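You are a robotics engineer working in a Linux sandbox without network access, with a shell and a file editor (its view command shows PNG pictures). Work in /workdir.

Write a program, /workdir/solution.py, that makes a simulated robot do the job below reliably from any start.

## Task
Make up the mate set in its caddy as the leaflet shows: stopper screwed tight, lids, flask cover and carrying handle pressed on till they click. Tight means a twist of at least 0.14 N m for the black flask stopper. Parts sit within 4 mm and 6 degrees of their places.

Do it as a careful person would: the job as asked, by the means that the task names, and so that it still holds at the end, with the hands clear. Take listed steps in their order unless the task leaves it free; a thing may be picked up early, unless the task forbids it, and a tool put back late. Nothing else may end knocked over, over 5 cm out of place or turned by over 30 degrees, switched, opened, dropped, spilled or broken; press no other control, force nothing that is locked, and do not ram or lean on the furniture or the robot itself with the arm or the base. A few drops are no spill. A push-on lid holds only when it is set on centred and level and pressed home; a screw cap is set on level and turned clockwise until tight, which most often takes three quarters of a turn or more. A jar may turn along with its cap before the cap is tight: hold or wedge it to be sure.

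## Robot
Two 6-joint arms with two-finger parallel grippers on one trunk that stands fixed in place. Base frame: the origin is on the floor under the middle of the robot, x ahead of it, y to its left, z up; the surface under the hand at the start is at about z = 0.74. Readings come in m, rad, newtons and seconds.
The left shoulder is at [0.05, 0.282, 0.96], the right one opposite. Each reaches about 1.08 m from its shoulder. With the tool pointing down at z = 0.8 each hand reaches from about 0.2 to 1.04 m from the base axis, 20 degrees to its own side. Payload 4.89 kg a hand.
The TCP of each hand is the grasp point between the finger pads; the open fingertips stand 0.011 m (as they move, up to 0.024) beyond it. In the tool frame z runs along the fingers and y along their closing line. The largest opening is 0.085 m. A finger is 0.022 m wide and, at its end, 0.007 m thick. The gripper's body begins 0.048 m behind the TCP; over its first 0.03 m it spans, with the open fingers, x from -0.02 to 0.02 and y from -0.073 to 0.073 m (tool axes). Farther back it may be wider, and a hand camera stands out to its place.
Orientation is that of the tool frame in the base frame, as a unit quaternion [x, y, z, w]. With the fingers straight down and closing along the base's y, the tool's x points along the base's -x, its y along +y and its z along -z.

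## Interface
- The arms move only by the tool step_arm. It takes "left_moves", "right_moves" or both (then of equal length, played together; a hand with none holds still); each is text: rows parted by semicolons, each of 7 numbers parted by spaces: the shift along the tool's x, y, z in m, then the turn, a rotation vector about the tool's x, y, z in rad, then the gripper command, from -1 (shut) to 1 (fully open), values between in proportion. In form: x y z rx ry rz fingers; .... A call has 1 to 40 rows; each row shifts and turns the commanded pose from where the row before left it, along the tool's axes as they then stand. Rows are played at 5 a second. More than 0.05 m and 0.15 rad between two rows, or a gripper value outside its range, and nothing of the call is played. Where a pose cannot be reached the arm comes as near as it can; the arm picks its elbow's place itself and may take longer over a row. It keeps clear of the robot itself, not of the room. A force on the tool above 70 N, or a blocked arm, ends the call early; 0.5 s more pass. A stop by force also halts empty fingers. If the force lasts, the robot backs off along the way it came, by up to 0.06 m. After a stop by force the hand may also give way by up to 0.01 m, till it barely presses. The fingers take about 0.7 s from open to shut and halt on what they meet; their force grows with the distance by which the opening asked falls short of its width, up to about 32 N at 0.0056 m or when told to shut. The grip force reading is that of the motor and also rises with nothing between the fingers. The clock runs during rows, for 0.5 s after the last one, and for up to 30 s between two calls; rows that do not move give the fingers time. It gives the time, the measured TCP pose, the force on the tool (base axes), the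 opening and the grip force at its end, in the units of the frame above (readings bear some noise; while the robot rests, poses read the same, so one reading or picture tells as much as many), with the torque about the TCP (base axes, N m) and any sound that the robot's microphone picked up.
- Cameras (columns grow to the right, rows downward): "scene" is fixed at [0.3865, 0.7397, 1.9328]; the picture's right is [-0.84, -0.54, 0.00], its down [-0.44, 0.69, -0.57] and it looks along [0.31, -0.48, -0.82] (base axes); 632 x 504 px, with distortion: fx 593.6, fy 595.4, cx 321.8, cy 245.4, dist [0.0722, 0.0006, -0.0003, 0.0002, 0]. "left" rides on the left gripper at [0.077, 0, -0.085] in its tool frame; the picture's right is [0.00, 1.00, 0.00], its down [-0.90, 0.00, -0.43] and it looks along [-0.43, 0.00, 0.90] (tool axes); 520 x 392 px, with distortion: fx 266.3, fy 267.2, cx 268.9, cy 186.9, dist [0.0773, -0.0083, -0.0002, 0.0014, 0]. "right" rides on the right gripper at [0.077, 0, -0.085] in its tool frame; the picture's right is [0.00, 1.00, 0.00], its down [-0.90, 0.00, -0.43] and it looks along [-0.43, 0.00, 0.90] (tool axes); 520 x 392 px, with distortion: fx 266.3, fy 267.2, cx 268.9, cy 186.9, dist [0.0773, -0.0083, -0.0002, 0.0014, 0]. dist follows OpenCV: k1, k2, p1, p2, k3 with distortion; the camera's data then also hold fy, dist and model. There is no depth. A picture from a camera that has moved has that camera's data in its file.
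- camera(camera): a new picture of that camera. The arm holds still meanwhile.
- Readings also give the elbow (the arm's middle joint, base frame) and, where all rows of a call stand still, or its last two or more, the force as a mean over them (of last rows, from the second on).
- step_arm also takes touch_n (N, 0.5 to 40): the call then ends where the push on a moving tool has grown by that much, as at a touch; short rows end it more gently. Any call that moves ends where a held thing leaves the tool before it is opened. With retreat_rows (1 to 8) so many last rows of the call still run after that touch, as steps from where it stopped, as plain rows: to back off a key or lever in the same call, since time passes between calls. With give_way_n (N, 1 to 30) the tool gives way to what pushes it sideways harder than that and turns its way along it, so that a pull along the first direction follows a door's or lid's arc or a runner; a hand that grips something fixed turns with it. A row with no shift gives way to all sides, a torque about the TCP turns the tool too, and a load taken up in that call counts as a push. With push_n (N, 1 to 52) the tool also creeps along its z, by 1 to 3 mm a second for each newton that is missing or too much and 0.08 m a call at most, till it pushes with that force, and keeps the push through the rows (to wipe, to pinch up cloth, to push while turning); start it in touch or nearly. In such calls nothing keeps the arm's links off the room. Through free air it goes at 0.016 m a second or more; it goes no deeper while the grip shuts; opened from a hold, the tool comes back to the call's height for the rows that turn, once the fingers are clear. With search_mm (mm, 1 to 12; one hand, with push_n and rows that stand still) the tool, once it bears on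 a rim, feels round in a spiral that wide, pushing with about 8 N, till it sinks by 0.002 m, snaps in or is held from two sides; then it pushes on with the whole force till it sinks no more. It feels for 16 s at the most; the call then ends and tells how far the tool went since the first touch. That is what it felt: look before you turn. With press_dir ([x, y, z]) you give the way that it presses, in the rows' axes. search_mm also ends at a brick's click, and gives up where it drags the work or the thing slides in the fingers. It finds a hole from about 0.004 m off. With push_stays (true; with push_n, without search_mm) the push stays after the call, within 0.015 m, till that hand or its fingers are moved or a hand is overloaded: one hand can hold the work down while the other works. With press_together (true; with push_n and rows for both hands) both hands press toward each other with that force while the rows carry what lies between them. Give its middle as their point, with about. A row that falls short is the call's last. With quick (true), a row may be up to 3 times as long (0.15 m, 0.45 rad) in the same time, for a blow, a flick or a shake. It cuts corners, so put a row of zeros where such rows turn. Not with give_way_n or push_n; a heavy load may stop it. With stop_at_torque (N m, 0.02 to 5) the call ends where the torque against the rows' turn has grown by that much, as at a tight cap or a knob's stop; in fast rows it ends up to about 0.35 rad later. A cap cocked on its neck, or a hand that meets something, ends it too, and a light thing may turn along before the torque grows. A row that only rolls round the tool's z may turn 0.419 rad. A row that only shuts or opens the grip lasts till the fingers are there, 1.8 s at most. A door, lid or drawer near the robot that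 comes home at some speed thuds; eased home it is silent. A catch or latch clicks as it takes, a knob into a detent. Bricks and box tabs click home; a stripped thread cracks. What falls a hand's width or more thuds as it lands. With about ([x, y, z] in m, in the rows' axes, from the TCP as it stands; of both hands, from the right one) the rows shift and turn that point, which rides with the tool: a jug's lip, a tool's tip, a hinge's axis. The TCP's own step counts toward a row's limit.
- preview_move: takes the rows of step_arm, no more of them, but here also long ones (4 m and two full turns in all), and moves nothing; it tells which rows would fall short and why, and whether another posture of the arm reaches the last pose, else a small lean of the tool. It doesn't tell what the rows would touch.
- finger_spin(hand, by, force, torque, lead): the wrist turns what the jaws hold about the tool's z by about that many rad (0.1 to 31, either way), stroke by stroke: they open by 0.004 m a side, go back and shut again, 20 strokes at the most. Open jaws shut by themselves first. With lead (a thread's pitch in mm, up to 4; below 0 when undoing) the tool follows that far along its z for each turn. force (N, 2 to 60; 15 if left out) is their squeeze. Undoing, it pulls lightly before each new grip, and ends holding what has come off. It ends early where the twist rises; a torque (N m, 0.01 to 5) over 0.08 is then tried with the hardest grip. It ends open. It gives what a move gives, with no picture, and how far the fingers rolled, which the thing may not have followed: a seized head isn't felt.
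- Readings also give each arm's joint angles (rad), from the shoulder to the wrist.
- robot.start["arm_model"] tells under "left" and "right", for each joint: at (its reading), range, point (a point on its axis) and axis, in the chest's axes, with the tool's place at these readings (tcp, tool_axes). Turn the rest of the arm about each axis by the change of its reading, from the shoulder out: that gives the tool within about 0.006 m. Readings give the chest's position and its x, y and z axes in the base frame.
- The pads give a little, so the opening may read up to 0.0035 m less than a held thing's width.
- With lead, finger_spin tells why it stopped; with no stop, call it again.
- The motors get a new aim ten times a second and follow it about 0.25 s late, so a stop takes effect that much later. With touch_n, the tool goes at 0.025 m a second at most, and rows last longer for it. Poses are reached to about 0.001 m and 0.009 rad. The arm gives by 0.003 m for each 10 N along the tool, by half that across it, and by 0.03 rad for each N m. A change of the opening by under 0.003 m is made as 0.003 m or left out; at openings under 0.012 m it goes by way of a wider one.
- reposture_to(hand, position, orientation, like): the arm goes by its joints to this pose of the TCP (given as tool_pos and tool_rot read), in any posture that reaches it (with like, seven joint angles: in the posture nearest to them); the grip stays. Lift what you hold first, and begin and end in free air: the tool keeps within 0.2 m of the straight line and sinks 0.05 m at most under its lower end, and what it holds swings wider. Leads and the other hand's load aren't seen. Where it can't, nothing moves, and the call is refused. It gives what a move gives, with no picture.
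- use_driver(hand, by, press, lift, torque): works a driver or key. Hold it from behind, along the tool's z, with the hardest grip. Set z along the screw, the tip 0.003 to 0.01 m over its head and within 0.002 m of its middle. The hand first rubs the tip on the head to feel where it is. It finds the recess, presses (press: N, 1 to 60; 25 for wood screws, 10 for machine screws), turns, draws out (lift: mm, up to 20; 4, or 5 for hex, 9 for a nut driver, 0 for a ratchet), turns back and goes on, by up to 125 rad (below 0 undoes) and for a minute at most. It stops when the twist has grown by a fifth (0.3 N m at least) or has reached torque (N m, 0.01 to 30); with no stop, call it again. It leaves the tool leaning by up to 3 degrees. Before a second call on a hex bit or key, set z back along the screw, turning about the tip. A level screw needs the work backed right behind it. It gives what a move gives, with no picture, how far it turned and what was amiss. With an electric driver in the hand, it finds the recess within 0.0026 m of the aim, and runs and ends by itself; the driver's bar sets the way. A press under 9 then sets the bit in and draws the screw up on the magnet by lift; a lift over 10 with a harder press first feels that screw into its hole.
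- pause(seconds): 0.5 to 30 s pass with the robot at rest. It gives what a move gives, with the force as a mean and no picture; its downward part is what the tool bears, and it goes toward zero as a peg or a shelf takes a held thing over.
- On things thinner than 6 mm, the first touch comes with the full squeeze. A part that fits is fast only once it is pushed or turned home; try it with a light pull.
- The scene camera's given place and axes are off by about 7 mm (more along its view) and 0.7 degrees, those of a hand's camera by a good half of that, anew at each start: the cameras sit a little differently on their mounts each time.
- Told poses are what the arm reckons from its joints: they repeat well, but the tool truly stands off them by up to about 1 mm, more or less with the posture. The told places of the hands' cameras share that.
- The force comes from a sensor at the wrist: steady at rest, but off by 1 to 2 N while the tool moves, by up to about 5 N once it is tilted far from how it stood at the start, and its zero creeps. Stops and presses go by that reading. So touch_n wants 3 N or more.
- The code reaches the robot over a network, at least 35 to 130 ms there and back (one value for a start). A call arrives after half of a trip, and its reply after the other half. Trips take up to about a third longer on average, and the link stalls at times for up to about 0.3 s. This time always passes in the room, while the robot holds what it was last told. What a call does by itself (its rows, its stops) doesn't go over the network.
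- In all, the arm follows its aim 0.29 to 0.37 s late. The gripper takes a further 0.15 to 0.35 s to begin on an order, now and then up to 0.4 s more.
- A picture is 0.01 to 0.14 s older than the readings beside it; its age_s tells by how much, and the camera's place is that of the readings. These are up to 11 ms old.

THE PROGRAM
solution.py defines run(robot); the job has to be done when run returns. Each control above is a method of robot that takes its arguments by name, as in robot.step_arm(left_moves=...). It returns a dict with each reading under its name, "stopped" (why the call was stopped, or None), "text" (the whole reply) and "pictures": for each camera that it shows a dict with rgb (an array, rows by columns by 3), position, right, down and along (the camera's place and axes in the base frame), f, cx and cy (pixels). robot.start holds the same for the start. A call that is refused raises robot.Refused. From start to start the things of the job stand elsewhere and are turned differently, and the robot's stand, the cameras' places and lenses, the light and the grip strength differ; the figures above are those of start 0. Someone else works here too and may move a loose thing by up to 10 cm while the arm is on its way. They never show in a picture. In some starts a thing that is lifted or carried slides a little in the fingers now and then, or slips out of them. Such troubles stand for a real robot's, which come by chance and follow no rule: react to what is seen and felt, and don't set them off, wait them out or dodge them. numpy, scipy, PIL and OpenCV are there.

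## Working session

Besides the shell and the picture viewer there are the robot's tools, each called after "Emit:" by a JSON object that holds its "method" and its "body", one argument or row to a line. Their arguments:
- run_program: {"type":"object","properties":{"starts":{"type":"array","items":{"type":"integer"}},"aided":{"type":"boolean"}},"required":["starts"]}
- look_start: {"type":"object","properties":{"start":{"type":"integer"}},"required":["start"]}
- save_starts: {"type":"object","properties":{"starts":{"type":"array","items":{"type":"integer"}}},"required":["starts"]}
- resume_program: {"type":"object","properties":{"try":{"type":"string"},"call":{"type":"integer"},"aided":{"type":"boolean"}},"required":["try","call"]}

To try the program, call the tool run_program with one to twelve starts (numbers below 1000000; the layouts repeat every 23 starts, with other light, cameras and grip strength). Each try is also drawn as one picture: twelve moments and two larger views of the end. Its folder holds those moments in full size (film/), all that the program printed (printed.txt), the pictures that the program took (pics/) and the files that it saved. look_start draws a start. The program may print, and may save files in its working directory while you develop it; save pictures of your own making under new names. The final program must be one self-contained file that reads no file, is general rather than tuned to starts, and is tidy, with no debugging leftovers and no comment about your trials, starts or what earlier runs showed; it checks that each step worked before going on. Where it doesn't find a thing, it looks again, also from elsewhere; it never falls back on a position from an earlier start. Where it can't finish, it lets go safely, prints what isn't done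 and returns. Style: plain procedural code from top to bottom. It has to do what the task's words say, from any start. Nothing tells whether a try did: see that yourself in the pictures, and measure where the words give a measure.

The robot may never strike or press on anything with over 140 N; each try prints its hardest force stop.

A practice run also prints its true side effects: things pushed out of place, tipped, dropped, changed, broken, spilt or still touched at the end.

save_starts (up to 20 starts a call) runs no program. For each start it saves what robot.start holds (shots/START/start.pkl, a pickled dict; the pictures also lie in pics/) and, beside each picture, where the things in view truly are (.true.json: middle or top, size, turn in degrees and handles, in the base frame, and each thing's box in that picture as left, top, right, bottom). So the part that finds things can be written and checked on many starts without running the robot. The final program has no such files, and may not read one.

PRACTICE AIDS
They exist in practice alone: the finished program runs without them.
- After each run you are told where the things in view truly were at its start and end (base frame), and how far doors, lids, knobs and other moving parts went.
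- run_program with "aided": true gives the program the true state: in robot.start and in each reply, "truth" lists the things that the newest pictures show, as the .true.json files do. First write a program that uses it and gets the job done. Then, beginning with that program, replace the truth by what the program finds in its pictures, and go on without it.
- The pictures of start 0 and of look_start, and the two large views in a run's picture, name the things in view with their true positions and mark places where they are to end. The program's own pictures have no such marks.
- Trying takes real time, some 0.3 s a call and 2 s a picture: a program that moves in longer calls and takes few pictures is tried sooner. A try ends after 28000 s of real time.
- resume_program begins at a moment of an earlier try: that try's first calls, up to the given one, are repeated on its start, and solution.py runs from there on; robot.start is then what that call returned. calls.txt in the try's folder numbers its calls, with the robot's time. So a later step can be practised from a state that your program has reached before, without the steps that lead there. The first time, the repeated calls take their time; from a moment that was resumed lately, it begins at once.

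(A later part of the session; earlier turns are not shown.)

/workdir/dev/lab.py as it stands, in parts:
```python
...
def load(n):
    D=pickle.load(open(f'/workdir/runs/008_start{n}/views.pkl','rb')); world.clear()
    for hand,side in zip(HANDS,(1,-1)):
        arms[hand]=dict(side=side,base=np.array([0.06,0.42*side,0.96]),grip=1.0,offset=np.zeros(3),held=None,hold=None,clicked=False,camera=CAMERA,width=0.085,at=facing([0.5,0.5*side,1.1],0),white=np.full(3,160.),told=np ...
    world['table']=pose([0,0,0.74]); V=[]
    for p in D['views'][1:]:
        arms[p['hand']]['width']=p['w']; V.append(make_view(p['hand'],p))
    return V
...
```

```bash
cd /workdir; cat > dev/sheet.py <<'EOF'
import sys,glob,cv2,numpy as np
run,a,b=sys.argv[1],int(sys.argv[2]),int(sys.argv[3])
fs=[f for f in sorted(glob.glob('/workdir/runs/%s/pics/*.png'%run)) if a<=int(f.split('/')[-1][:3])<=b and 'scene' not in f]
cols=int(sys.argv[4]) if len(sys.argv)>4 else 4
w=1600//cols; h=w*392//520
ims=[]
for f in fs:
    im=cv2.resize(cv2.imread(f),(w,h),interpolation=cv2.INTER_AREA); cv2.putText(im,f.split('/')[-1][:-4],(4,16),0,0.5,(0,255,255),1); ims.append(im)
while len(ims)%cols: ims.append(np.zeros((h,w,3),np.uint8))
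cv2.imwrite('/workdir/v/a.png',np.vstack([np.hstack(ims[i:i+cols]) for i in range(0,len(ims),cols)]))
print(len(fs))
EOF
python dev/sheet.py 039_start236 214 275 4; awk '$1>=200 && $1<=262' runs/039_start236/calls.txt | awk '{printf "%s:%s:%s ", $1,$2,substr($4,1,4)} END{print ""}'
```

```text
20
200:465.4:step 201:465.5:came 202:468.0:step 203:469.0:step 204:469.1:came 205:470.2:step 206:476.1:step 207:477.9:step 208:480.5:step 209:482.1:step 210:482.2:came 211:483.9:step 212:489.1:step 213:489.2:came 214:495.3:step 215:495.4:came 216:503.7:step 217:503.8:came 218:510.1:step 219:517.1:step 220:517.2:came 221:518.2:step 222:521.4:step 223:521.5:came 224:524.2:step 225:525.8:step 226:525.9:came 227:531.4:step 228:532.6:step 229:534.0:step 230:534.9:step 231:538.5:step 232:538.6:came 233:541.4:step 234:541.6:came 235:546.6:step 236:546.7:came 237:554.0:step 238:554.0:came 239:558.2:step 240:558.3:came 241:566.0:step 242:566.1:came 243:572.3:step 244:572.4:came 245:576.8:step 246:581.0:step 247:581.1:came 248:583.9:step 249:584.0:came 250:589.0:step 251:589.1:came 252:596.3:step 253:596.4:came 254:600.4:step 255:600.5:came 256:608.2:step 257:608.3:came 258:614.6:step 259:614.7:came 260:639.6:step 261:640.8:step 262:646.5:step 
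```

View /workdir/v/a.png

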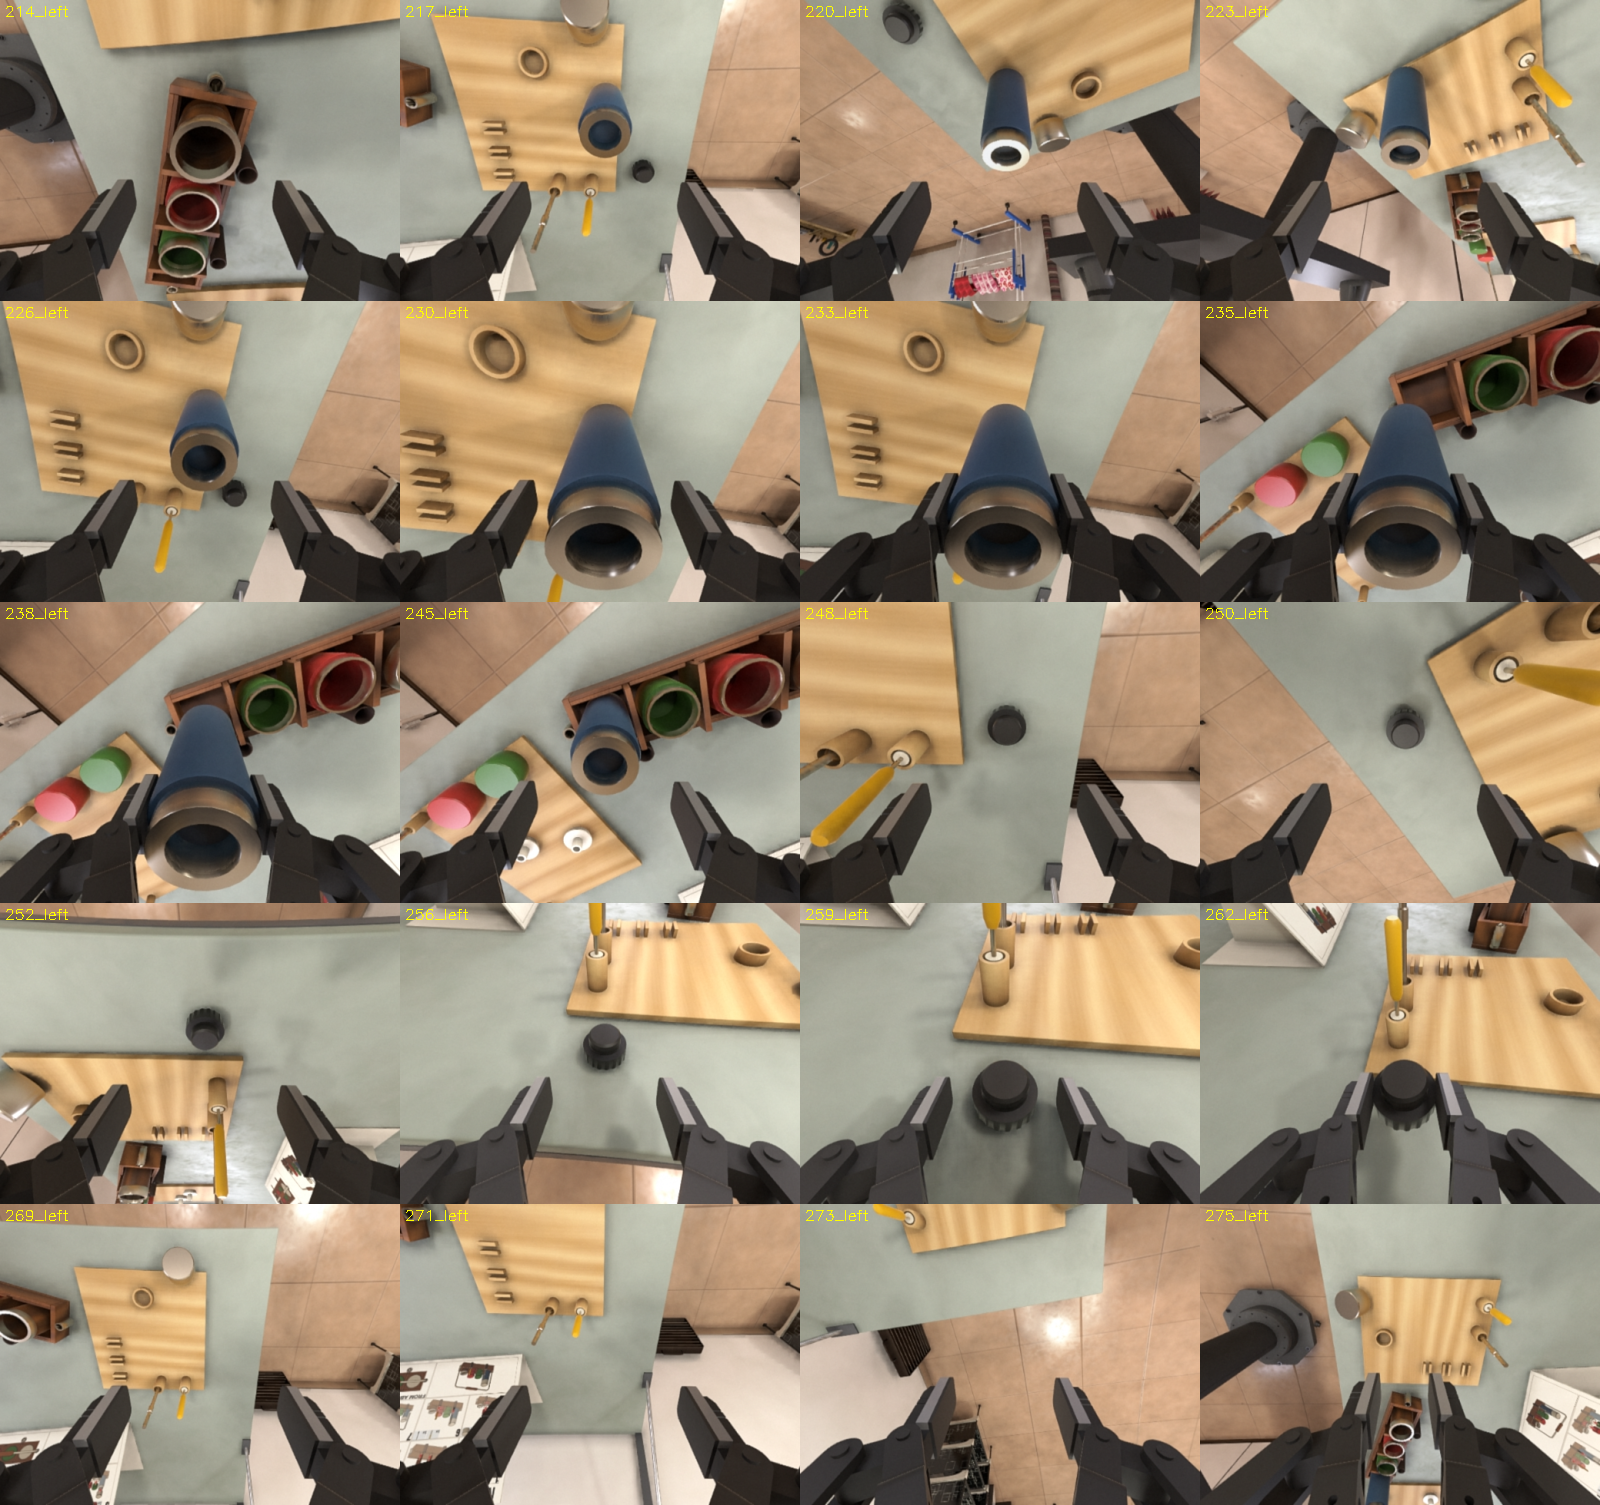

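```bash
cd /workdir; python - <<'EOF'
import glob,cv2,numpy as np
ims=[]
for run in ('039_start230','039_start251'):
    fs=[f for f in sorted(glob.glob('/workdir/runs/%s/pics/*.png'%run)) if 'scene' not in f][-16:]
    import json
    # choose those that look at the caddy
    sc=[]
    for f in fs:
        c=json.load(open(f[:-4]+'.json')); d=np.array([0.745,0.045,0.83])-c['position']; sc.append(d@c['along']/np.linalg.norm(d))
    for i in sorted(np.argsort(sc)[-3:]):
        im=cv2.imread(fs[i]); cv2.putText(im,run+' '+fs[i].split('/')[-1][:-4],(4,16),0,0.5,(0,255,255),1); ims.append(im)
cv2.imwrite('/workdir/v/a.png',np.vstack([np.hstack(ims[:3]),np.hstack(ims[3:])]))
EOF
sed -n '/# -* moving/,/# -* pictures/p' solution.py
```

```text
# ---------------------------------------------------------------- moving

def note_readings(reply, hands):
    for hand in hands:
        arm = arms[hand]
        arm['told'] = pose(reply[hand + '_tool_pos'], Rotation.from_quat(reply[hand + '_tool_rot']).as_matrix())
        arm['at'] = pose(arm['offset']) @ arm['told']
        arm['width'] = min(reply[hand + '_gripper_width'], WIDEST)
        arm['force'], arm['twist'] = np.array(reply[hand + '_force']), reply[hand + '_moment'][2]
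        arm['clicked'] = arm['clicked'] or any(sound in str(reply.get('heard')) for sound in ('snap', 'click'))
    return reply


def play(robot, hand, steps, **options):
    """Plays steps (shift and turn in the tool's axes) with the fingers as they were last told.

    Where the arm followed, its pose is reckoned from the steps, so that the noise of the readings does not add up.
    """
    arm = arms[hand]
    for first in range(0, len(steps), 40):
        rows, aim = steps[first:first + 40], functools.reduce(np.matmul, map(nudge, steps[first:first + 40]), arm['at'])
        text = '; '.join(' '.join('%.6f' % v for v in [*row, arm['grip']]) for row in rows)
        reply = note_readings(robot.step_arm(**{hand + '_moves': text}, **options), [hand])
        if arm['held'] and (arm['width'] < 0.003 or 'left the tool' in str(reply['stopped'])):
            raise Trouble('the %s slipped out of the fingers' % arm['held'])
        if reply['stopped']:
            break
        if 'push_n' not in options and (np.abs(difference(aim, arm['at'])) < [0.002] * 3 + [0.02] * 3).all():
            arm['at'] = aim
    return reply


def steps_along(poses):
    return [difference(A, B) for A, B in zip(poses, poses[1:])]


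def straight(A, B, step=0.04):
    """Poses on the straight way from A to B."""
    six = difference(A, B)
    count = int(max(np.linalg.norm(six[:3]) / step, np.linalg.norm(six[3:]) / 0.12)) + 1
    return np.array([A @ nudge(six * k) for k in np.linspace(0, 1, count + 1)])


def sweep(hand, A, B, step):
    """Poses on the way from A to B on which every joint turns evenly."""
    first, last = joints(hand, np.array([A, B]))
    for count in range(1, 200):
        poses = skeleton(hand, np.linspace(first, last, count + 1))[1]
        shifts = np.linalg.norm(np.diff(poses[:, :3, 3], axis=0), axis=1)
        turns = np.arccos(np.clip(((poses[1:, :3, :3] * poses[:-1, :3, :3]).sum((1, 2)) - 1) / 2, -1, 1))
        if shifts.max() < step and turns.max() < step * 3:
            break
    return poses


def raised(hand, T, height):
    """The pose straight above T, drawn in towards the shoulder where the arm is too short for that."""
    T = pose(Z * max(height - T[2, 3], 0)) @ T
    inward = unit((arms[hand]['base'] - T[:3, 3]) * [1, 1, 0])
    for _ in range(30):
        if joints(hand, T)[2] < LOWEST[2]:
            T = pose(inward * 0.01) @ T
    return T


def route(hand, start, goal, margin=0.02):
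    """The corners of the lowest free way to the goal: up, across and down; and whether it is narrow. Or None.

    An empty hand that has far to go passes over the tallest of the loose things, wherever they may stand by now.
    """
    load = load_of(hand)
    gaps = functools.partial(clearance, hand, width=arms[hand]['width'], load=load, slack=0.045)
    ends = np.minimum(gaps(np.array([start, goal])) - 0.002, margin)
    aloft = 0.94 if load is None and np.linalg.norm((goal - start)[:2, 3]) > 0.05 else 0
    for needed in (margin, 0.008, 0):
        for height in np.arange(max(min(start[2, 3], goal[2, 3]), aloft), 1.3, 0.03):
            up, down = raised(hand, start, height), raised(hand, goal, height)
            legs = (straight(start, up, 0.01), sweep(hand, up, down, 0.02), straight(down, goal, 0.01))
            if all(gaps(legs[k]).min() >= least for k, least in ((1, needed), (0, min(ends[0], needed)), (2, min(ends[1], needed)))):
                return start, up, down, goal, min(needed, *ends) < 0.008


def travel(robot, hand, goal):
    """Goes to the goal round everything that is known. A hand that was held up feels its way from then on."""
    corners = route(hand, arms[hand]['at'], goal)
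    if not corners:
        raise Trouble('there is no free way for the %s hand' % hand)
    start, up, down, goal, narrow = corners
    step = 0.035 if arms[hand]['held'] else 0.047
    rise, rests = (0.02, 2) if narrow else (step, 1)
    way = np.concatenate([straight(start, up, rise), [up] * rests, sweep(hand, up, down, step), [down] * rests,
                          straight(down, goal, rise), [goal]])
    reply = play(robot, hand, steps_along(way), **({'touch_n': 15} if hand in wary else {}))
    if reply['stopped'] or np.linalg.norm(arms[hand]['at'][:3, 3] - goal[:3, 3]) > 0.01:
        wary.add(hand)
        raise Trouble('the %s hand did not arrive: %s' % (hand, reply['stopped']))


def glide(robot, hand, goal, step=0.03, **options):
    """Goes straight to the goal; tells why it stopped short, if it did."""
    return play(robot, hand, steps_along(straight(arms[hand]['at'], goal, step)), **options)['stopped']


def set_fingers(robot, hand, width):
    arms[hand]['grip'] = float(np.clip(2 * width / WIDEST - 1, -1, 1))
    play(robot, hand, [np.zeros(6)] * 2)


# ---------------------------------------------------------------- pictures
```

View /workdir/v/a.png

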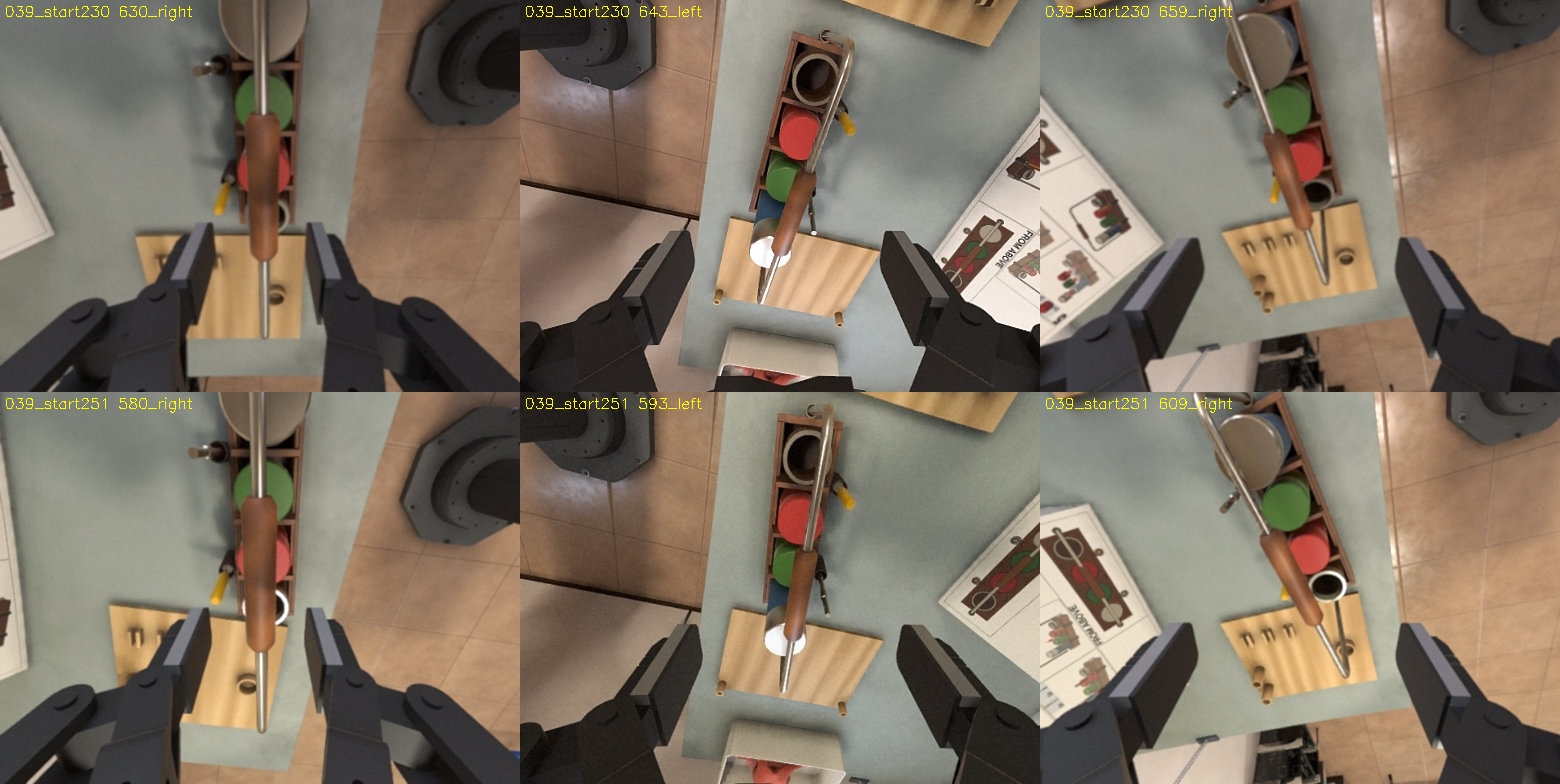

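```bash
cd /workdir/dev; cat devtail.py; cat lab.py | head -60; sed -n '/# -* choosing grips/,/# -* handling/p' ../solution.py
```

```text
# ================================================================ DEV
import pickle, sys, time, traceback, copy, os
np.set_printoptions(precision=1, suppress=True, linewidth=200)
DROPS = {}
DEV = dict(calls=0, file=None, t=0, pics=0, robot=None, truth=None)


def heading(T):
    return np.arctan2(T[1, 0], T[0, 0])


def log(*a):
    text = ' '.join('%.1f' % v if isinstance(v, float) else str(v) for v in a)
    if DEV['file']:
        DEV['file'].write(text + '\n'); DEV['file'].flush()
    else:
        print(text)


def dev_state():
    return dict(world=dict(world), packed=dict(packed), arms={h: {k: v for k, v in a.items() if k != 'view'} for h, a in arms.items()},
                extra={k: copy.deepcopy(globals()[k]) for k in globals().get('DEV_EXTRA', ())}, calls=DEV['calls'])


def dev_checkpoint(label):
    log('==== %s call %d t %.0f' % (label, DEV['calls'], DEV['t']))
    if DEV['file']:
        pickle.dump(dev_state(), open('state_%d.pkl' % DEV['calls'], 'wb'))


def dev_verdict(what, name, A, B, v, axes=STILL):
    c = MODELS[name]['centre']
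    d = axes[:3, :3].T @ (apply(B, c) - apply(A, c)) * 1000
    r = np.degrees(axes[:3, :3].T @ Rotation.from_matrix(B[:3, :3] @ A[:3, :3].T).as_rotvec())
    log('  %s %s' % (what, name), d, r, 'n%d e%.0f w%.0f c%.0f' % (v['count'], v['edges'] * 100, v['weakest'] * 100, v['colour'] * 100))


def dev_plan(p):
    t, l = world[p['name']] @ p['take'], p['leave'] @ p['grip']
    log('plan', p['name'], p['hand'], 'pitch %.0f lean %.0f/%.0f roll %.0f/%.0f open %.0f/%.0f room %.1f/%.1f' % (
        np.degrees(angle(p['grip'][:3, 2], -Z)), np.degrees(angle(t[:3, 2], -Z)), np.degrees(angle(l[:3, 2], -Z)),
        np.degrees(joints(p['hand'], t)[5]), np.degrees(joints(p['hand'], l)[5]), p['opening'] * 1000, p['parting'] * 1000,
        p['room'][0] * 1000, p['room'][1] * 1000), 'to', p['leave'][:3, 3] * 1000)


def dev_report(views):
    for hand in HANDS:
        log('mount', hand, difference(CAMERA, arms[hand]['camera']) * 1000)
    for name in FIXTURES + LOOSE:
        if name not in world:
            things = DEV['truth']['things'] if isinstance(DEV['truth'], dict) else DEV['truth']
            log(name, 'MISSING', [(t['centre'], t['tilt']) for t in things or () if SHORTS.get(t['name']) == name.rstrip(' 123')]); continue
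        T = world[name]; c = apply(T, MODELS[name]['centre']); v = judge(best_views(views, c, 4), name, T)
        log(' ', name, c * 1000, 'y%.0f T%.0f' % (np.degrees(heading(T)), np.degrees(angle(T[:3, 2], Z))),
            'n%d e%.0f w%.0f c%.0f' % (v['count'], v['edges'] * 100, v['weakest'] * 100, v['colour'] * 100), dev_true(name, T))


def dev_truth(name):
    T = world[name]; c = apply(T, MODELS[name]['centre']); C = world['caddy']
    things = DEV['truth']['things'] if isinstance(DEV['truth'], dict) else DEV['truth']
    if not things:
        return
    mine = [t for t in things if SHORTS.get(t['name']) == name.rstrip(' 123')]
    if not mine:
        return
    t = min(mine, key=lambda t: np.linalg.norm(t['centre'] - c))
    k = [t for t in things if t['name'] == 'mate caddy']
    if k:
        C = flat(*k[0]['centre'][:2], 0.74, np.radians(k[0]['yaw'])) @ pose([0, 0.0105, 0])
    log('  TRUTH', t['name'], apply(inverse(C), t['centre']) * 1000, 'T', t['tilt'], 'ftz', t.get('foot_top_z'), 'est-true', (c - t['centre']) * 1000)


DEV_EXTRA = ('done', 'lost')
SHORTS = {'carrying handle':'handle','mate caddy':'caddy','caddy divider':'divider','slim blue flask':'flask','small wooden mate':'mate','steel mate straw':'straw','straw brush':'brush','green yerba tin':'green tin','red sugar tin':'red tin','white pourer':'pourer','black flask stopper':'stopper','steel flask cover':'cover','green tin lid':'green lid','red tin lid':'red lid'}


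def dev_true(name, T):
    c = apply(T, MODELS[name]['centre'])
    things = DEV['truth']['things'] if isinstance(DEV['truth'], dict) else DEV['truth']
    mine = [t for t in things or () if SHORTS.get(t['name']) == name.rstrip(' 123')]
    if mine:
        t = min(mine, key=lambda t: np.linalg.norm(t['centre'] - c))
        return 'est-true %s T%.0f/%d' % ((c - t['centre']) * 1000, np.degrees(angle(T[:3, 2], Z)), t['tilt'])
    return ''


def dev_held(hand, T):
    text = dev_true(arms[hand]['held'], T)
    if text: log('     held', text)


def dev_rest(name):
    log('     rest', name, apply(world[name], MODELS[name]['centre']) * 1000, dev_true(name, world[name]))


def dev_truth_host(name):
    text = dev_true(name, world[name])
    if text: log('     host', name, text)


def dev_twist():
    things = DEV['truth']['things'] if isinstance(DEV['truth'], dict) else DEV['truth']
    log('   truth', [(t['name'][-7:], t['yaw'], t.get('foot_top_z')) for t in things or () if ('flask' in t['name'] and 'cover' not in t['name'])])


def dev_arm_drop(name):
    """Practice: decides whether the part that was just gripped will be let fall, and when."""
    rng = DEV.setdefault('rng', np.random.default_rng(int(world['left board'][1, 3] * 1e7) % 100000))
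    DEV['drop'] = None
    if name not in DEV.setdefault('tried', set()) and rng.uniform() < DROPS.get(name.rstrip(' 123'), DROPS.get('*', 0)):
        DEV['drop'] = DEV['t'] + rng.uniform(1.2, 4.7)
    DEV['tried'].add(name)


def dev_drop(kw):
    hand = 'left' if 'left_moves' in kw else 'right'
    if not DEV.get('drop') or not arms[hand]['held'] or len(kw) > 1:
        return False
    rows = kw[hand + '_moves'].split('; ')
    k = max(int((DEV['drop'] - DEV['t'] - 1.0 * (len(rows) > 5)) / 0.2), 0)
    if k >= len(rows):
        return False
    wide = min(2 * (arms[hand]['span'] + 0.012) / WIDEST - 1, 1)
    rows = (rows + ['0 0 0 0 0 0 -1'] * 4)[:min(k + 4, 40)]
    kw[hand + '_moves'] = '; '.join(r if i < k else r.rsplit(' ', 1)[0] + ' %.3f' % wide for i, r in enumerate(rows))
    log('DROP', arms[hand]['held'], 'row', k)
    DEV['drop'] = None
    return True


def dev_give_up(name, count, trouble):
    """Practice: skips a part that cannot be recovered, with all that goes on it."""
    if DROPS and count > 4 and name not in ('caddy', 'set'):
        log('GIVEUP', name, trouble)
        pickle.dump(dev_state(), open('giveup_%d.pkl' % DEV['calls'], 'wb'))
        done.update([name] + [part for part in STEPS if STEPS[part][0] == name])


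class Spy:
    def __init__(self, robot):
        self.robot, self.start, self.Refused = robot, robot.start, robot.Refused
        self.tape = open('tape.pkl', 'wb')
        self.save('start', {}, robot.start)

    def save(self, name, kw, reply):
        r = dict(reply)
        r['pictures'] = {c: dict(p, rgb=cv2.imencode('.png', p['rgb'])[1]) for c, p in (reply.get('pictures') or {}).items()} if name in ('camera', 'start') else {}
        pickle.dump((DEV['calls'], name, kw, r, dev_state() if name == 'camera' else None), self.tape); self.tape.flush()

    def __getattr__(self, name):
        def call(**kw):
            DEV['calls'] += 1
            dropped = name == 'step_arm' and dev_drop(kw)
            try:
                reply = getattr(self.robot, name)(**kw)
                if dropped:
                    reply = dict(reply, stopped='the held thing left the tool')
            except self.robot.Refused as e:
                log('#%d REFUSED' % DEV['calls'], name, str(e)); raise
            self.save(name, kw, reply)
            DEV['t'] = reply.get('t', DEV['t'])
            if name == 'camera':
                log('#%d pic %s' % (DEV['calls'], kw['camera']))
                DEV['truth'] = reply.get('truth')
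                return reply
            hand = kw.get('hand') or ('left' if 'left_moves' in kw else 'right')
            opts = {k: v for k, v in kw.items() if not k.endswith('_moves') and k not in ('press_dir', 'hand')}
            extra = [l for l in reply['text'].split('\n') if l and not l.startswith(('left_', 'right_', 't:', 'chest', 'truth')) and 'joints allow' not in l and not l.startswith(('hardest press', 'stops so far'))]
            extra = [l.split('; the commanded')[0].replace('the force on the tool changed by as much as was asked', 'touch').replace('stopped in row', 'stop').replace(' (left hand)', '').replace(' (right hand)', '') for l in extra]
            if opts or extra or reply['stopped']:
                log('#%d t%.0f %s %s' % (DEV['calls'], DEV['t'], name[:4], hand[0]), opts, 'F', np.array(reply[hand + '_force']),
                    'M', np.array(reply[hand + '_moment']) * 100, 'w%.1f' % (reply[hand + '_gripper_width'] * 1000), ' | '.join(extra)[:400])
            return reply
        return call


real_run = run


def run(robot):
    DEV['file'] = open('log.txt', 'w')
    t0 = time.process_time()
    try:
        if RESUME:
            S = pickle.load(open(RESUME, 'rb'))
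            world.update(S['world']); packed.update(S['packed']); arms.update(S['arms']); DEV['calls'] = S['calls']
            for k, v in S['extra'].items():
                globals()[k].clear(); (globals()[k].update if isinstance(v, (dict, set)) else globals()[k].extend)(v)
            for a in arms.values():
                a.setdefault('clicked', False)
            spy = Spy(robot)
            if 'left_tool_pos' in robot.start:
                note_readings(robot.start, HANDS)
            for h in HANDS:
                look(spy, h)
            ENTRY(spy)
        else:
            real_run(Spy(robot))
    except Exception:
        log(traceback.format_exc()); print(traceback.format_exc()[-500:])
    log('END t %.0f cpu %.0f' % (DEV['t'], time.process_time() - t0))
    print('t %.0f cpu %.0f packed %d troubles %d' % (DEV['t'], time.process_time() - t0, len(packed), open('log.txt').read().count('TROUBLE')))
# dev helpers: load the sources and saved surveys
import pickle,sys,time,glob,json
sys.path.insert(0,'/workdir/dev'); sys.path.insert(0,'/workdir')
for f in sorted(glob.glob('/workdir/dev/p[0-9]_*.py')): exec(compile(open(f).read(),f,'exec'))
exec(open('/workdir/dev/devtail.py').read())
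from mos import mosaic
import os
def truth(i):
    d={}
    for c in ['scene','left','right']:
        for t in json.load(open(f'/workdir/shots/{i%23}/pics/000_{c}.true.json'))['things']: d[(t['name'],tuple(t['centre']))]=t
    return list(d.values())
SHORT={'mate caddy':'caddy','caddy divider':'divider','slim blue flask':'flask','small wooden mate':'mate','steel mate straw':'straw','straw brush':'brush','green yerba tin':'green tin','red sugar tin':'red tin','white pourer':'pourer','black flask stopper':'stopper','steel flask cover':'cover','green tin lid':'green lid','red tin lid':'red lid'}
SURV=[23,24,25,27,29,30,33,34,35,43,44,45]
def load(n):
    D=pickle.load(open(f'/workdir/runs/008_start{n}/views.pkl','rb')); world.clear()
    for hand,side in zip(HANDS,(1,-1)):
        arms[hand]=dict(side=side,base=np.array([0.06,0.42*side,0.96]),grip=1.0,offset=np.zeros(3),held=None,hold=None,clicked=False,camera=CAMERA,width=0.085,at=facing([0.5,0.5*side,1.1],0),white=np.full(3,160.),told=np.eye(4))
    world['table']=pose([0,0,0.74]); V=[]
    for p in D['views'][1:]:
        arms[p['hand']]['width']=p['w']; V.append(make_view(p['hand'],p))
    return V
def overlay(v,things=None,scale=2,crop=None,pads=True):
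    im=cv2.resize(np.clip(v['image'],0,255).astype(np.uint8),None,fx=scale,fy=scale,interpolation=cv2.INTER_CUBIC)
    al={**world,**v['loads'],**(things or {})}; S=[]
    for name,T in (things or al).items():
        if 'kind' in MODELS[name]: S.append(edge_marks(v,MODELS[name],T,al)[1])
    if pads: S.append(edge_marks(v,pads_model(v['width']),v['tool'],None)[1])
    S=np.vstack(S)
    for u in S: cv2.circle(im,tuple(np.round(((u+0.5)*scale-0.5)*16).astype(int)),11,(0,255,255),-1,cv2.LINE_AA,4)
    if crop=='auto' and len(S):
        a=np.maximum(S.min(0)-12,0)*scale; b=(S.max(0)+12)*scale; im=im[int(a[1]):int(b[1]),int(a[0]):int(b[0])]
    elif crop and crop!='auto': im=im[int(crop[1]*scale):int(crop[3]*scale),int(crop[0]*scale):int(crop[2]*scale)]
    return im
def show(ims,cols=2,path='a',label=True): mosaic(ims,cols,f'/workdir/v/{path}.png',label=label)
np.set_printoptions(precision=1,suppress=True,linewidth=170)

def dec(p): return dict(p,rgb=cv2.imdecode(p['rgb'],1))
def tape(run):
    f=open(glob.glob(f'/workdir/runs/{run}*/tape.pkl')[0],'rb'); out={}
    while True:
        try: e=pickle.load(f)
        except Exception: return out
        out[e[0]]=e
def restore(S):
    world.clear(); world.update(S['world']); world.pop('beyond',None); world['table']=world['table'] if world['table'][0,3] else pose([0.611,0.05,0.74]); packed.clear(); packed.update(S['packed'] if isinstance(S['packed'],dict) else {}); arms.clear(); arms.update(copy.deepcopy(S['arms']))
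def view_at(tp,k,after=False):
    """the view of call k, with the state just before it (or that at the next picture)"""
    _,_,kw,r,S=tp[k]; restore(S); h=kw['camera']; v=make_view(h,dec(r['pictures'][h])); arms[h]['view']=v; arms[h]['at']=v['tool']
    return v
# ---------------------------------------------------------------- choosing grips

STANDOFF = 0.07     # the hand comes to a grip, and leaves it, from this far back along its fingers
LIFT = 0.06         # and lifts a thing off, and lowers it, from this high up
RAKE = 0.05         # what cannot be gripped is shoved this far
WAY_IN = [(0, STANDOFF * k) for k in (0, 0.25, 0.55, 1)] + [(up, STANDOFF) for up in (0.025, 0.05, 0.08, 0.12)]
ENDWISE = pose(Z * 0.038) @ turn(X * np.pi / 2)
ACROSS = pose(Z * 0.033) @ turn(X * np.pi / 2)
ROUND_BAR = [pose(Z * 0.204) @ turn(X * a) @ pose(-Z * 0.204) for a in (-1.57, -1.2, -0.8, 0.8, 1.2, 1.57)]
GRIPS = {   # width; height on the axis that the pads hold, its distance from their tips and from their middle (mm); cost; axes
    'flask': [(55.2, 112, 16, 0, 0), (55.2, 85, 12, 0, 0.2), (55.2, 100, 6, 0, 0.5), (55.2, 50, 8, 0, 0.9)],
    'mate': [(56.4, 68, 16, 0, 0), (56.4, 70, 6, 4, 0.3), (55.2, 45, 8, 0, 0.6)],
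    'stopper': [(40, 22, 6, 0, 0), (40, 21, 4, 5, 0.2), (40, 22, 10, 0, 0.3), (40, 17, 4, -4, 0.6)],
    'cover': [(55.2, 24, 15, 0, 0), (55.2, 26, 6, 4, 0.3), (55.2, 14, 5, 4, 0.8)],
    'straw': [(6.6, 132, 14, 0, 0), (6.6, 128, 3, -7, 0.5), (6.6, 126, 1.8, -9, 0.8), (6.6, 78, 3, 0, 0.6), (6.6, 70, 1, 8, 0.9)],
    'brush': [(11.6, 105, 14, 0, 0), (11.6, 112, 3, -7, 0.5), (11.6, 110, 2.5, -8, 0.8), (11.6, 95, 4, 0, 0.6), (11.6, 80, 1, 8, 0.9)],
    'handle': [(19.8, 204, 13, 0, 0), (19.8, 204, 7, 0, 0.3), *[(19.8, 204, 6, 0, 1, site) for site in ROUND_BAR],
               *[(7.8, 204, 4, 0, 2 + abs(x) * 10, pose(X * x) @ site) for x in (-0.11, -0.07, 0.07, 0.11) for site in ROUND_BAR[::5]]],
    'caddy': [(9, 36, 12, 0, 0, flat(0, 0.0355 * s, 0, yaw)) for s in BOTH for yaw in (0, np.pi)],
    **dict.fromkeys(('green tin', 'red tin'), [(55.2, 56, 13, 0, 0), (55.2, 56, 6, 4, 0.3), (55.2, 40, 8, 0, 0.6),
                                               (55.2, 22, 5, 0, 0.9), (76, 10, 6, 0, 2.5, ENDWISE)]),
    **dict.fromkeys(('green lid', 'red lid'), [(56.8, 22, 14, 0, 0), (56.8, 24, 6, 4, 0.3), (56.8, 12, 5, 4, 0.8)]),
    **dict.fromkeys(DIVIDERS, [(68.6, 56, 12, 0, 0), (68.6, 57, 4, 5, 0.3), (68.6, 62, 1, -10, 0.6), (68.6, 30, 1, 10, 0.9),
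                               (6, 54, 14, 0, 0.7, turn(Z * np.pi / 2)), (66, 8, 1, -10, 0.9, ACROSS)]),
    **dict.fromkeys(POURERS, [(17.6, 19, 6.5, 0, 0), (17.6, 18, 4, 6, 0.2), (48.8, 9.5, 4, 0, 0.8)])}

failed_grips = []


def grips_for(name, steepest):
    """Tool poses in a thing's axes, each with the width there and a cost, the cheapest first.

    Grips that cost 2 or more serve only to shift a thing. A kind of grip that has gone wrong twice costs more, and
    after that it is left out.
    """
    grips = []
    for (width, height, depth, aside, cost, *site), degrees in itertools.product(GRIPS[name], range(-150, 151, 5)):
        pitch, balls = np.radians(degrees), gripper_balls(width * MM)
        pads = pose([-np.sign(pitch) * aside * MM, 0, depth * MM - fingertip(width * MM)])
        G = (site[0] if site else STILL) @ facing(Z * height * MM, 0, pitch) @ pads
        if angle(G[:3, 2], -Z) < np.radians(steepest + 1) and (cost < 1 or abs(degrees) <= 40) and (cost < 2 or steepest > 90):
            alike = sum(known == name and np.linalg.norm(G[:3, 3] - H[:3, 3]) < 0.012 and abs(G[2, 2] - H[2, 2]) < 0.1
                        for known, H in failed_grips)
            if alike < 3 and (distance(MODELS[name], apply(G, balls[:, :3])) - balls[:, 3]).min() > -0.0012:
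                grips.append((G, width * MM, cost + abs(pitch) + 0.1 * (pitch > 0) + max(alike - 1, 0)))
    return sorted(grips, key=lambda grip: grip[2])


def twins(name, T):
    """The poses in which a thing looks the same as at T."""
    m = MODELS[name]
    flips = [STILL] + [pose(m['centre']) @ turn(X * np.pi) @ pose(-m['centre'])] * (m['kind'] == 'plate')
    return np.array([T @ F @ turn(Z * a) for F in flips for a in circle({'round': 96, 'caddy': 1}.get(m['kind'], 2))])


def ease_of(q):
    """How far the joints are from their limits."""
    return np.minimum(np.minimum(q - LOWEST, HIGHEST - q).min(-1), 0.5) - 0.05 * np.abs(q[..., 5])


def least_room(hand, tools, shifts, width, things):
    """For each tool pose, the least room at those shifts (up, and back along the fingers) from it that the arm reaches."""
    if not len(tools):
        return np.zeros(0)
    poses = np.concatenate([pose(Z * up) @ tools @ pose(-Z * back) for up, back in shifts])
    room = np.where(reaches(hand, poses), clearance(hand, poses, width, None, things), 0.04)
    return room.reshape(len(shifts), -1).min(0)


def best_stance(hand, name, T, G, width):
    """How the hand best stands at grip G of a thing at T: its merit, the room it has, its pose and its opening."""
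    tools = twins(name, T) @ G
    tools = tools[reaches(hand, tools) & reaches(hand, tools @ pose(-Z * STANDOFF)) & reaches(hand, pose(Z * LIFT) @ tools)]
    tools = tools[(tools @ CAMERA)[:, 2, 3] > world['table'][2, 3] + 0.02]
    tools = tools[::len(tools) // 25 + 1]
    others = {known: U for known, U in world.items() if known != name and not (name == 'caddy' and known in packed)}
    best, shut = (-1, -1, None, None), np.full(len(tools), 0.04)
    for shifts in ([(0, 0)], [(0.03, 0), (0.07, 0)], [(0.05, 0), (0.1, 0), (0.13, 0), (0.17, 0)]):
        shut = np.minimum(shut, least_room(hand, tools, shifts, width, others))
        tools, shut = tools[shut > 0], shut[shut > 0]
    for spare in (0.024, 0.014, 0.007) if len(tools) else ():
        opening = min(width + spare, WIDEST)
        room = least_room(hand, tools, WAY_IN, opening, {**others, name: T})
        merit = np.minimum(room, 0.01) + 0.5 * np.minimum(shut, 0.01) + 0.004 * ease_of(joints(hand, tools))
        k = merit.argmax()
        if merit[k] > best[0]:
            best = (merit[k], min(room[k], shut[k]), tools[k], opening)
        if best[1] > 0.008:
            break
    return best


def plan_move(name, start, goals, steepest, useful=lambda goal: True):
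    """The best way to take a thing at start and leave it at the first useful goal that can be served; or None."""
    grips = grips_for(name, steepest)
    taking = functools.lru_cache(None)(lambda k, hand: best_stance(hand, name, start, *grips[k][:2]))
    for goal in goals:
        best = None
        for (k, (G, width, cost)), hand in itertools.product(enumerate(grips), HANDS):
            if best and best['merit'] > 0.012 - 0.006 * cost:
                break
            take = taking(k, hand)
            leave = best_stance(hand, name, goal, G, width) if take[1] > 0.001 else take
            merit = min(take[0], leave[0]) + 0.1 * max(take[0], leave[0]) - 0.006 * cost
            if min(take[1], leave[1]) > 0.001 and (not best or merit > best['merit']):
                best = dict(merit=merit, hand=hand, name=name, width=width, take=inverse(start) @ take[2], opening=take[3],
                            grip=G, goal=goal)
        if best and useful(goal):
            return best


def caddy_places(now):
    """Poses for the caddy at which the hands reach their parts' places; with room round it and off the edge at first."""
    m, places = MODELS['caddy'], []
    others = {name: T for name, T in world.items() if name not in ['table', 'caddy', *packed]}
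    for x, y, k in np.ndindex(9, 31, 10):
        T = flat(table_edge() + 0.07 + 0.01 * x, 0.01 * y - 0.12, world['table'][2, 3], (k // 5 - 0.5) * np.pi + (k % 5 - 2) * 0.15)
        points = apply(T, m['edges'][::5, :3])
        far = max(np.linalg.norm(apply(T, [-X * end, X * end])[:, :2] - arms[hand]['base'][:2], axis=1).max()
                  for hand, end in zip(HANDS, (0.102, 0.07)))
        if points[:, 0].min() > table_edge() + 0.02 and far < 0.9:
            cost = 3 * max(far - 0.86, 0) - min(T[0, 3], 0.74) + 0.01 * abs(k % 5 - 2) + 0.004 * abs(difference(now, T)[5])
            places.append((cost, T, points))
    gaps = gap_to_things(np.array([points for _, _, points in places]), np.zeros(len(places[0][2])), others)
    merits = [np.minimum(gap, 0.03) * 4 - cost for gap, (cost, _, _) in zip(gaps, places)]
    return [places[k][1] for k in np.argsort(merits)[::-1] if gaps[k] > 0.008][:8]


def free_poses(name, R, near, count):
    """Poses in which a thing, turned by R, rests on level ground within easy reach and with room round it; the best first."""
    m, places = MODELS[name], table_grid(0.015)
    right, left = sorted(world.get(board, STILL)[1, 3] for board in FIXTURES[:2])
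    places = places[(places[:, 0] > table_edge() + 0.06) & (places[:, 0] < 0.95) & (places[:, 1] > right - 0.06) & (places[:, 1] < left + 0.1)]
    poses = settle(m, R, m['centre'], places)
    points = m['hull'][::len(m['hull']) // 60 + 1] @ R[:3, :3].T + poses[:, None, :3, 3]
    body = points if name != 'handle' else patch_of(m)[::9] @ R[:3, :3].T + poses[:, None, :3, 3]
    under = ground(np.concatenate([body + compass(a) * (0.008 + 0.022 * (name == 'handle')) for a in circle(4)], 1))
    others = {known: T for known, T in world.items() if known not in (name, 'table')}
    marks = np.vstack([apply(T, MODELS[known]['hull']) for known, T in others.items()])
    marks = marks[marks[:, 2] > ground(marks) + 0.003]
    room = cKDTree(marks[:, :2]).query(points[..., :2])[0].min(1)
    out = np.min([np.linalg.norm(places[:, :2] - arm['base'][:2], axis=1) for arm in arms.values()], axis=0)
    merit = np.minimum(room, 0.06) - 0.04 * np.linalg.norm((places - near)[:, :2], axis=1) - np.maximum(out - 0.83, 0)
    merit[(np.ptp(under, axis=1) > 0) | (room < 0.01) | (points[..., 0].min(1) < table_edge() + 0.02)] = -np.inf
    found = []
    while len(found) < count and np.isfinite(merit.max()):
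        found.append(poses[merit.argmax()])
        merit[np.linalg.norm(places - places[merit.argmax()], axis=1) < 0.06] = -np.inf
    return found


def resting_poses(name, now):
    """Poses in which a thing can be left: upright, or else lying, best with its top towards the robot; at need from 0.012 m up."""
    if name == 'caddy':
        return caddy_places(now)
    poses = [] if name in ('handle', *SLENDER) else free_poses(name, STILL, now[:3, 3], 6)
    for a in (0, -0.7, 0.7, -1.57, 1.57, -2.4, 2.4, np.pi):
        R = turn(Z * (a - np.pi / 2)) @ turn(X * np.pi / 2) if name == 'handle' else turn(Z * a) @ turn(-Y * np.pi / 2)
        poses += free_poses(name, R, now[:3, 3], 6 if name == 'handle' else 4)
    return poses + [pose(Z * 0.012) @ T for T in poses if T[2, 2] < 0.5]


def plan_aside(name):
    return plan_move(name, world[name], resting_poses(name, world[name]), 150)


def plan_direct(name, start):
    """The move that takes a part from start straight to its place; or None."""
    goals = caddy_places(start) if name == 'caddy' else [seat_of(name)]
    for steepest in [45 if name == 'caddy' else STEPS[name][4]] + [90] * (name in RACKS):
        plan = plan_move(name, start, goals, steepest)
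        if plan:
            return dict(plan, direct=True)


def plan_fetch(name, been=()):
    """The move that takes a part to its place, or else one that leaves it handier, at a pose where it has not yet been."""
    start = world[name]
    plan = plan_direct(name, start)
    if plan:
        return plan
    goals = [T for T in resting_poses(name, start)
             if all(np.linalg.norm((T - U)[:3, 3]) > 0.04 or angle(T[:3, 2], U[:3, 2]) > 0.1 for U in [start, *been])]
    upright = [T for T in goals if T[2, 2] > 0.5]

    def handy(T):
        return T[2, 2] > 0.5 or headroom(name, T).min() < 0.005 and (plan_move(name, T, upright, 90) or plan_direct(name, levelled(name, T)))

    return plan_move(name, start, goals, 150, handy) or plan_move(name, start, goals, 150)


def plan_clearing(name, planner):
    """A move that takes away a loose thing which keeps the planner from finding a move for a part; or None."""
    hull, lifted = apply(world[name], MODELS[name]['hull']), {}
    loose = [known for known in LOOSE[1:] if known in world and known != name and known not in packed]
    loose.sort(key=lambda known: distance(MODELS[known], apply(inverse(world[known]), hull)).min() + 0.15 * (known in RACKS))
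    for known in loose:
        lifted[known] = world.pop(known)
        if planner(name):
            world.update(lifted)
            return plan_aside(known)
    world.update(lifted)


def raking_stroke(name, way):
    """A hand and the pose from which its shut fingertips, going that way, shove a thing along; the lowest there is, or None."""
    m, T = MODELS[name], world[name]
    hull, others = apply(T, m['hull']), {known: U for known, U in world.items() if known != name}
    gaps = gap_to_things(hull + Z * 0.003 + way * np.linspace(0, RAKE + 0.015, 7)[:, None, None], np.zeros(len(hull)), others)
    if gaps[0] < -0.0045 or gaps.min() < min(gaps[0], 0.002) - 0.001 or hull[:, 0].min() + way[0] * 0.12 < table_edge():
        return None
    path = np.array([pose(way * k) for k in np.arange(-m['reach'] - 0.03, m['reach'], 0.002)])
    for share, lean, yaw, hand in itertools.product((0.3, 0.5, 0.7, 0.82, 0.9), (0, 0.35, 0.7, 0.87, 1.05), circle(12), HANDS):
        height = hull[:, 2].min() + share * min(np.ptp(hull[:, 2]), 0.055) + 0.011 * np.sin(lean)
        tools = path @ facing([*apply(T, m['centre'])[:2], height], yaw, lean) @ pose(-Z * fingertip(0))
        own = clearance(hand, tools, 0, None, {name: T})
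        met = np.flatnonzero((own < 0.0015) & (own > -1))
        if len(met) and own[met].min() < -0.002:
            start = tools[max(met[0] - 1, 0)]
            way_in = np.array([start @ pose(-Z * back) for back in np.linspace(0, STANDOFF, 6)])
            stroke = np.array([pose(way * k) @ start for k in np.linspace(0, RAKE, 6)])
            if min(clearance(hand, way_in, 0, None, world).min(), clearance(hand, stroke, 0, None, others).min()) > 0.0005:
                return hand, start


def plan_raking(name):
    """The way in which a thing is best shoved so that it can be gripped, with the hand and its starting pose; or None."""
    T, best = world[name], (-1, None)
    for way in map(compass, circle(12)):
        stroke = raking_stroke(name, way)
        if stroke:
            world[name] = pose(way * RAKE) @ T
            plan = plan_aside(name)
            world[name] = T
            merit = (plan['merit'] if plan else -0.1) - 0.002 * way[0]
            best = max(best, (merit, (way, *stroke)), key=lambda choice: choice[0])
    return best[1]


def boxed_in():
    """The parts that the hands could no longer fetch once those before them stand in the caddy."""
    before, found = dict(world), []
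    for name in STEPS:
        if name in world and STEPS[name][0] in world:
            found += [] if name in RACKS or plan_fetch(name) else [name]
            world[name] = seat_of(name)
    world.update(before)
    return found


def plan_screwing():
    """Which hand holds the flask, its pose, and the poses through which the other hand can turn the stopper."""
    flask, best = world['flask'], (0, None, None, None)
    tops = np.array([facing(flask[:3, 3] + Z * (0.147 + fingertip(0.04)), yaw) for yaw in circle(24)])
    others = {name: T for name, T in world.items() if name not in ('flask', 'stopper')}
    for helper in HANDS:
        worker = other(helper)
        turns = tops[np.argsort(-arms[worker]['side'] * joints(worker, tops)[:, 5])]
        free, balls = clearance(worker, turns, 0.056, None, others) > 0.008, arm_balls(worker, turns, 0.056, None)
        grips = [facing(Z * height, 0, lean) for height in (0.093, 0.1) for lean in (1.4, 1.3)]
        for tool in np.concatenate([twins('flask', flask)[::4] @ G for G in grips]) if free.any() else ():
            room = clearance(helper, tool @ np.array([pose(-Z * STANDOFF * k) for k in (0, 0.3, 0.6, 1.2)]), 0.075, None, world).min()
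            if room > 0.003:
                apart = gap_to_arm(*balls, helper, tool, 0.055)
                clear = np.flatnonzero(free & (apart > 0.018))
                stroke = max(np.split(clear, np.flatnonzero(np.diff(clear) > 1) + 1), key=len)[1:16]
                merit = min(room, 0.008) + 0.0005 * len(stroke) + 0.004 * ease_of(joints(helper, tool)) + 0.3 * np.median(apart)
                if len(stroke) > 4 and merit > best[0]:
                    best = (merit, helper, tool, turns[stroke])
    if not best[1]:
        raise Trouble('there is no way to hold the flask and turn its stopper')
    return best[1:]


# ---------------------------------------------------------------- handling
```

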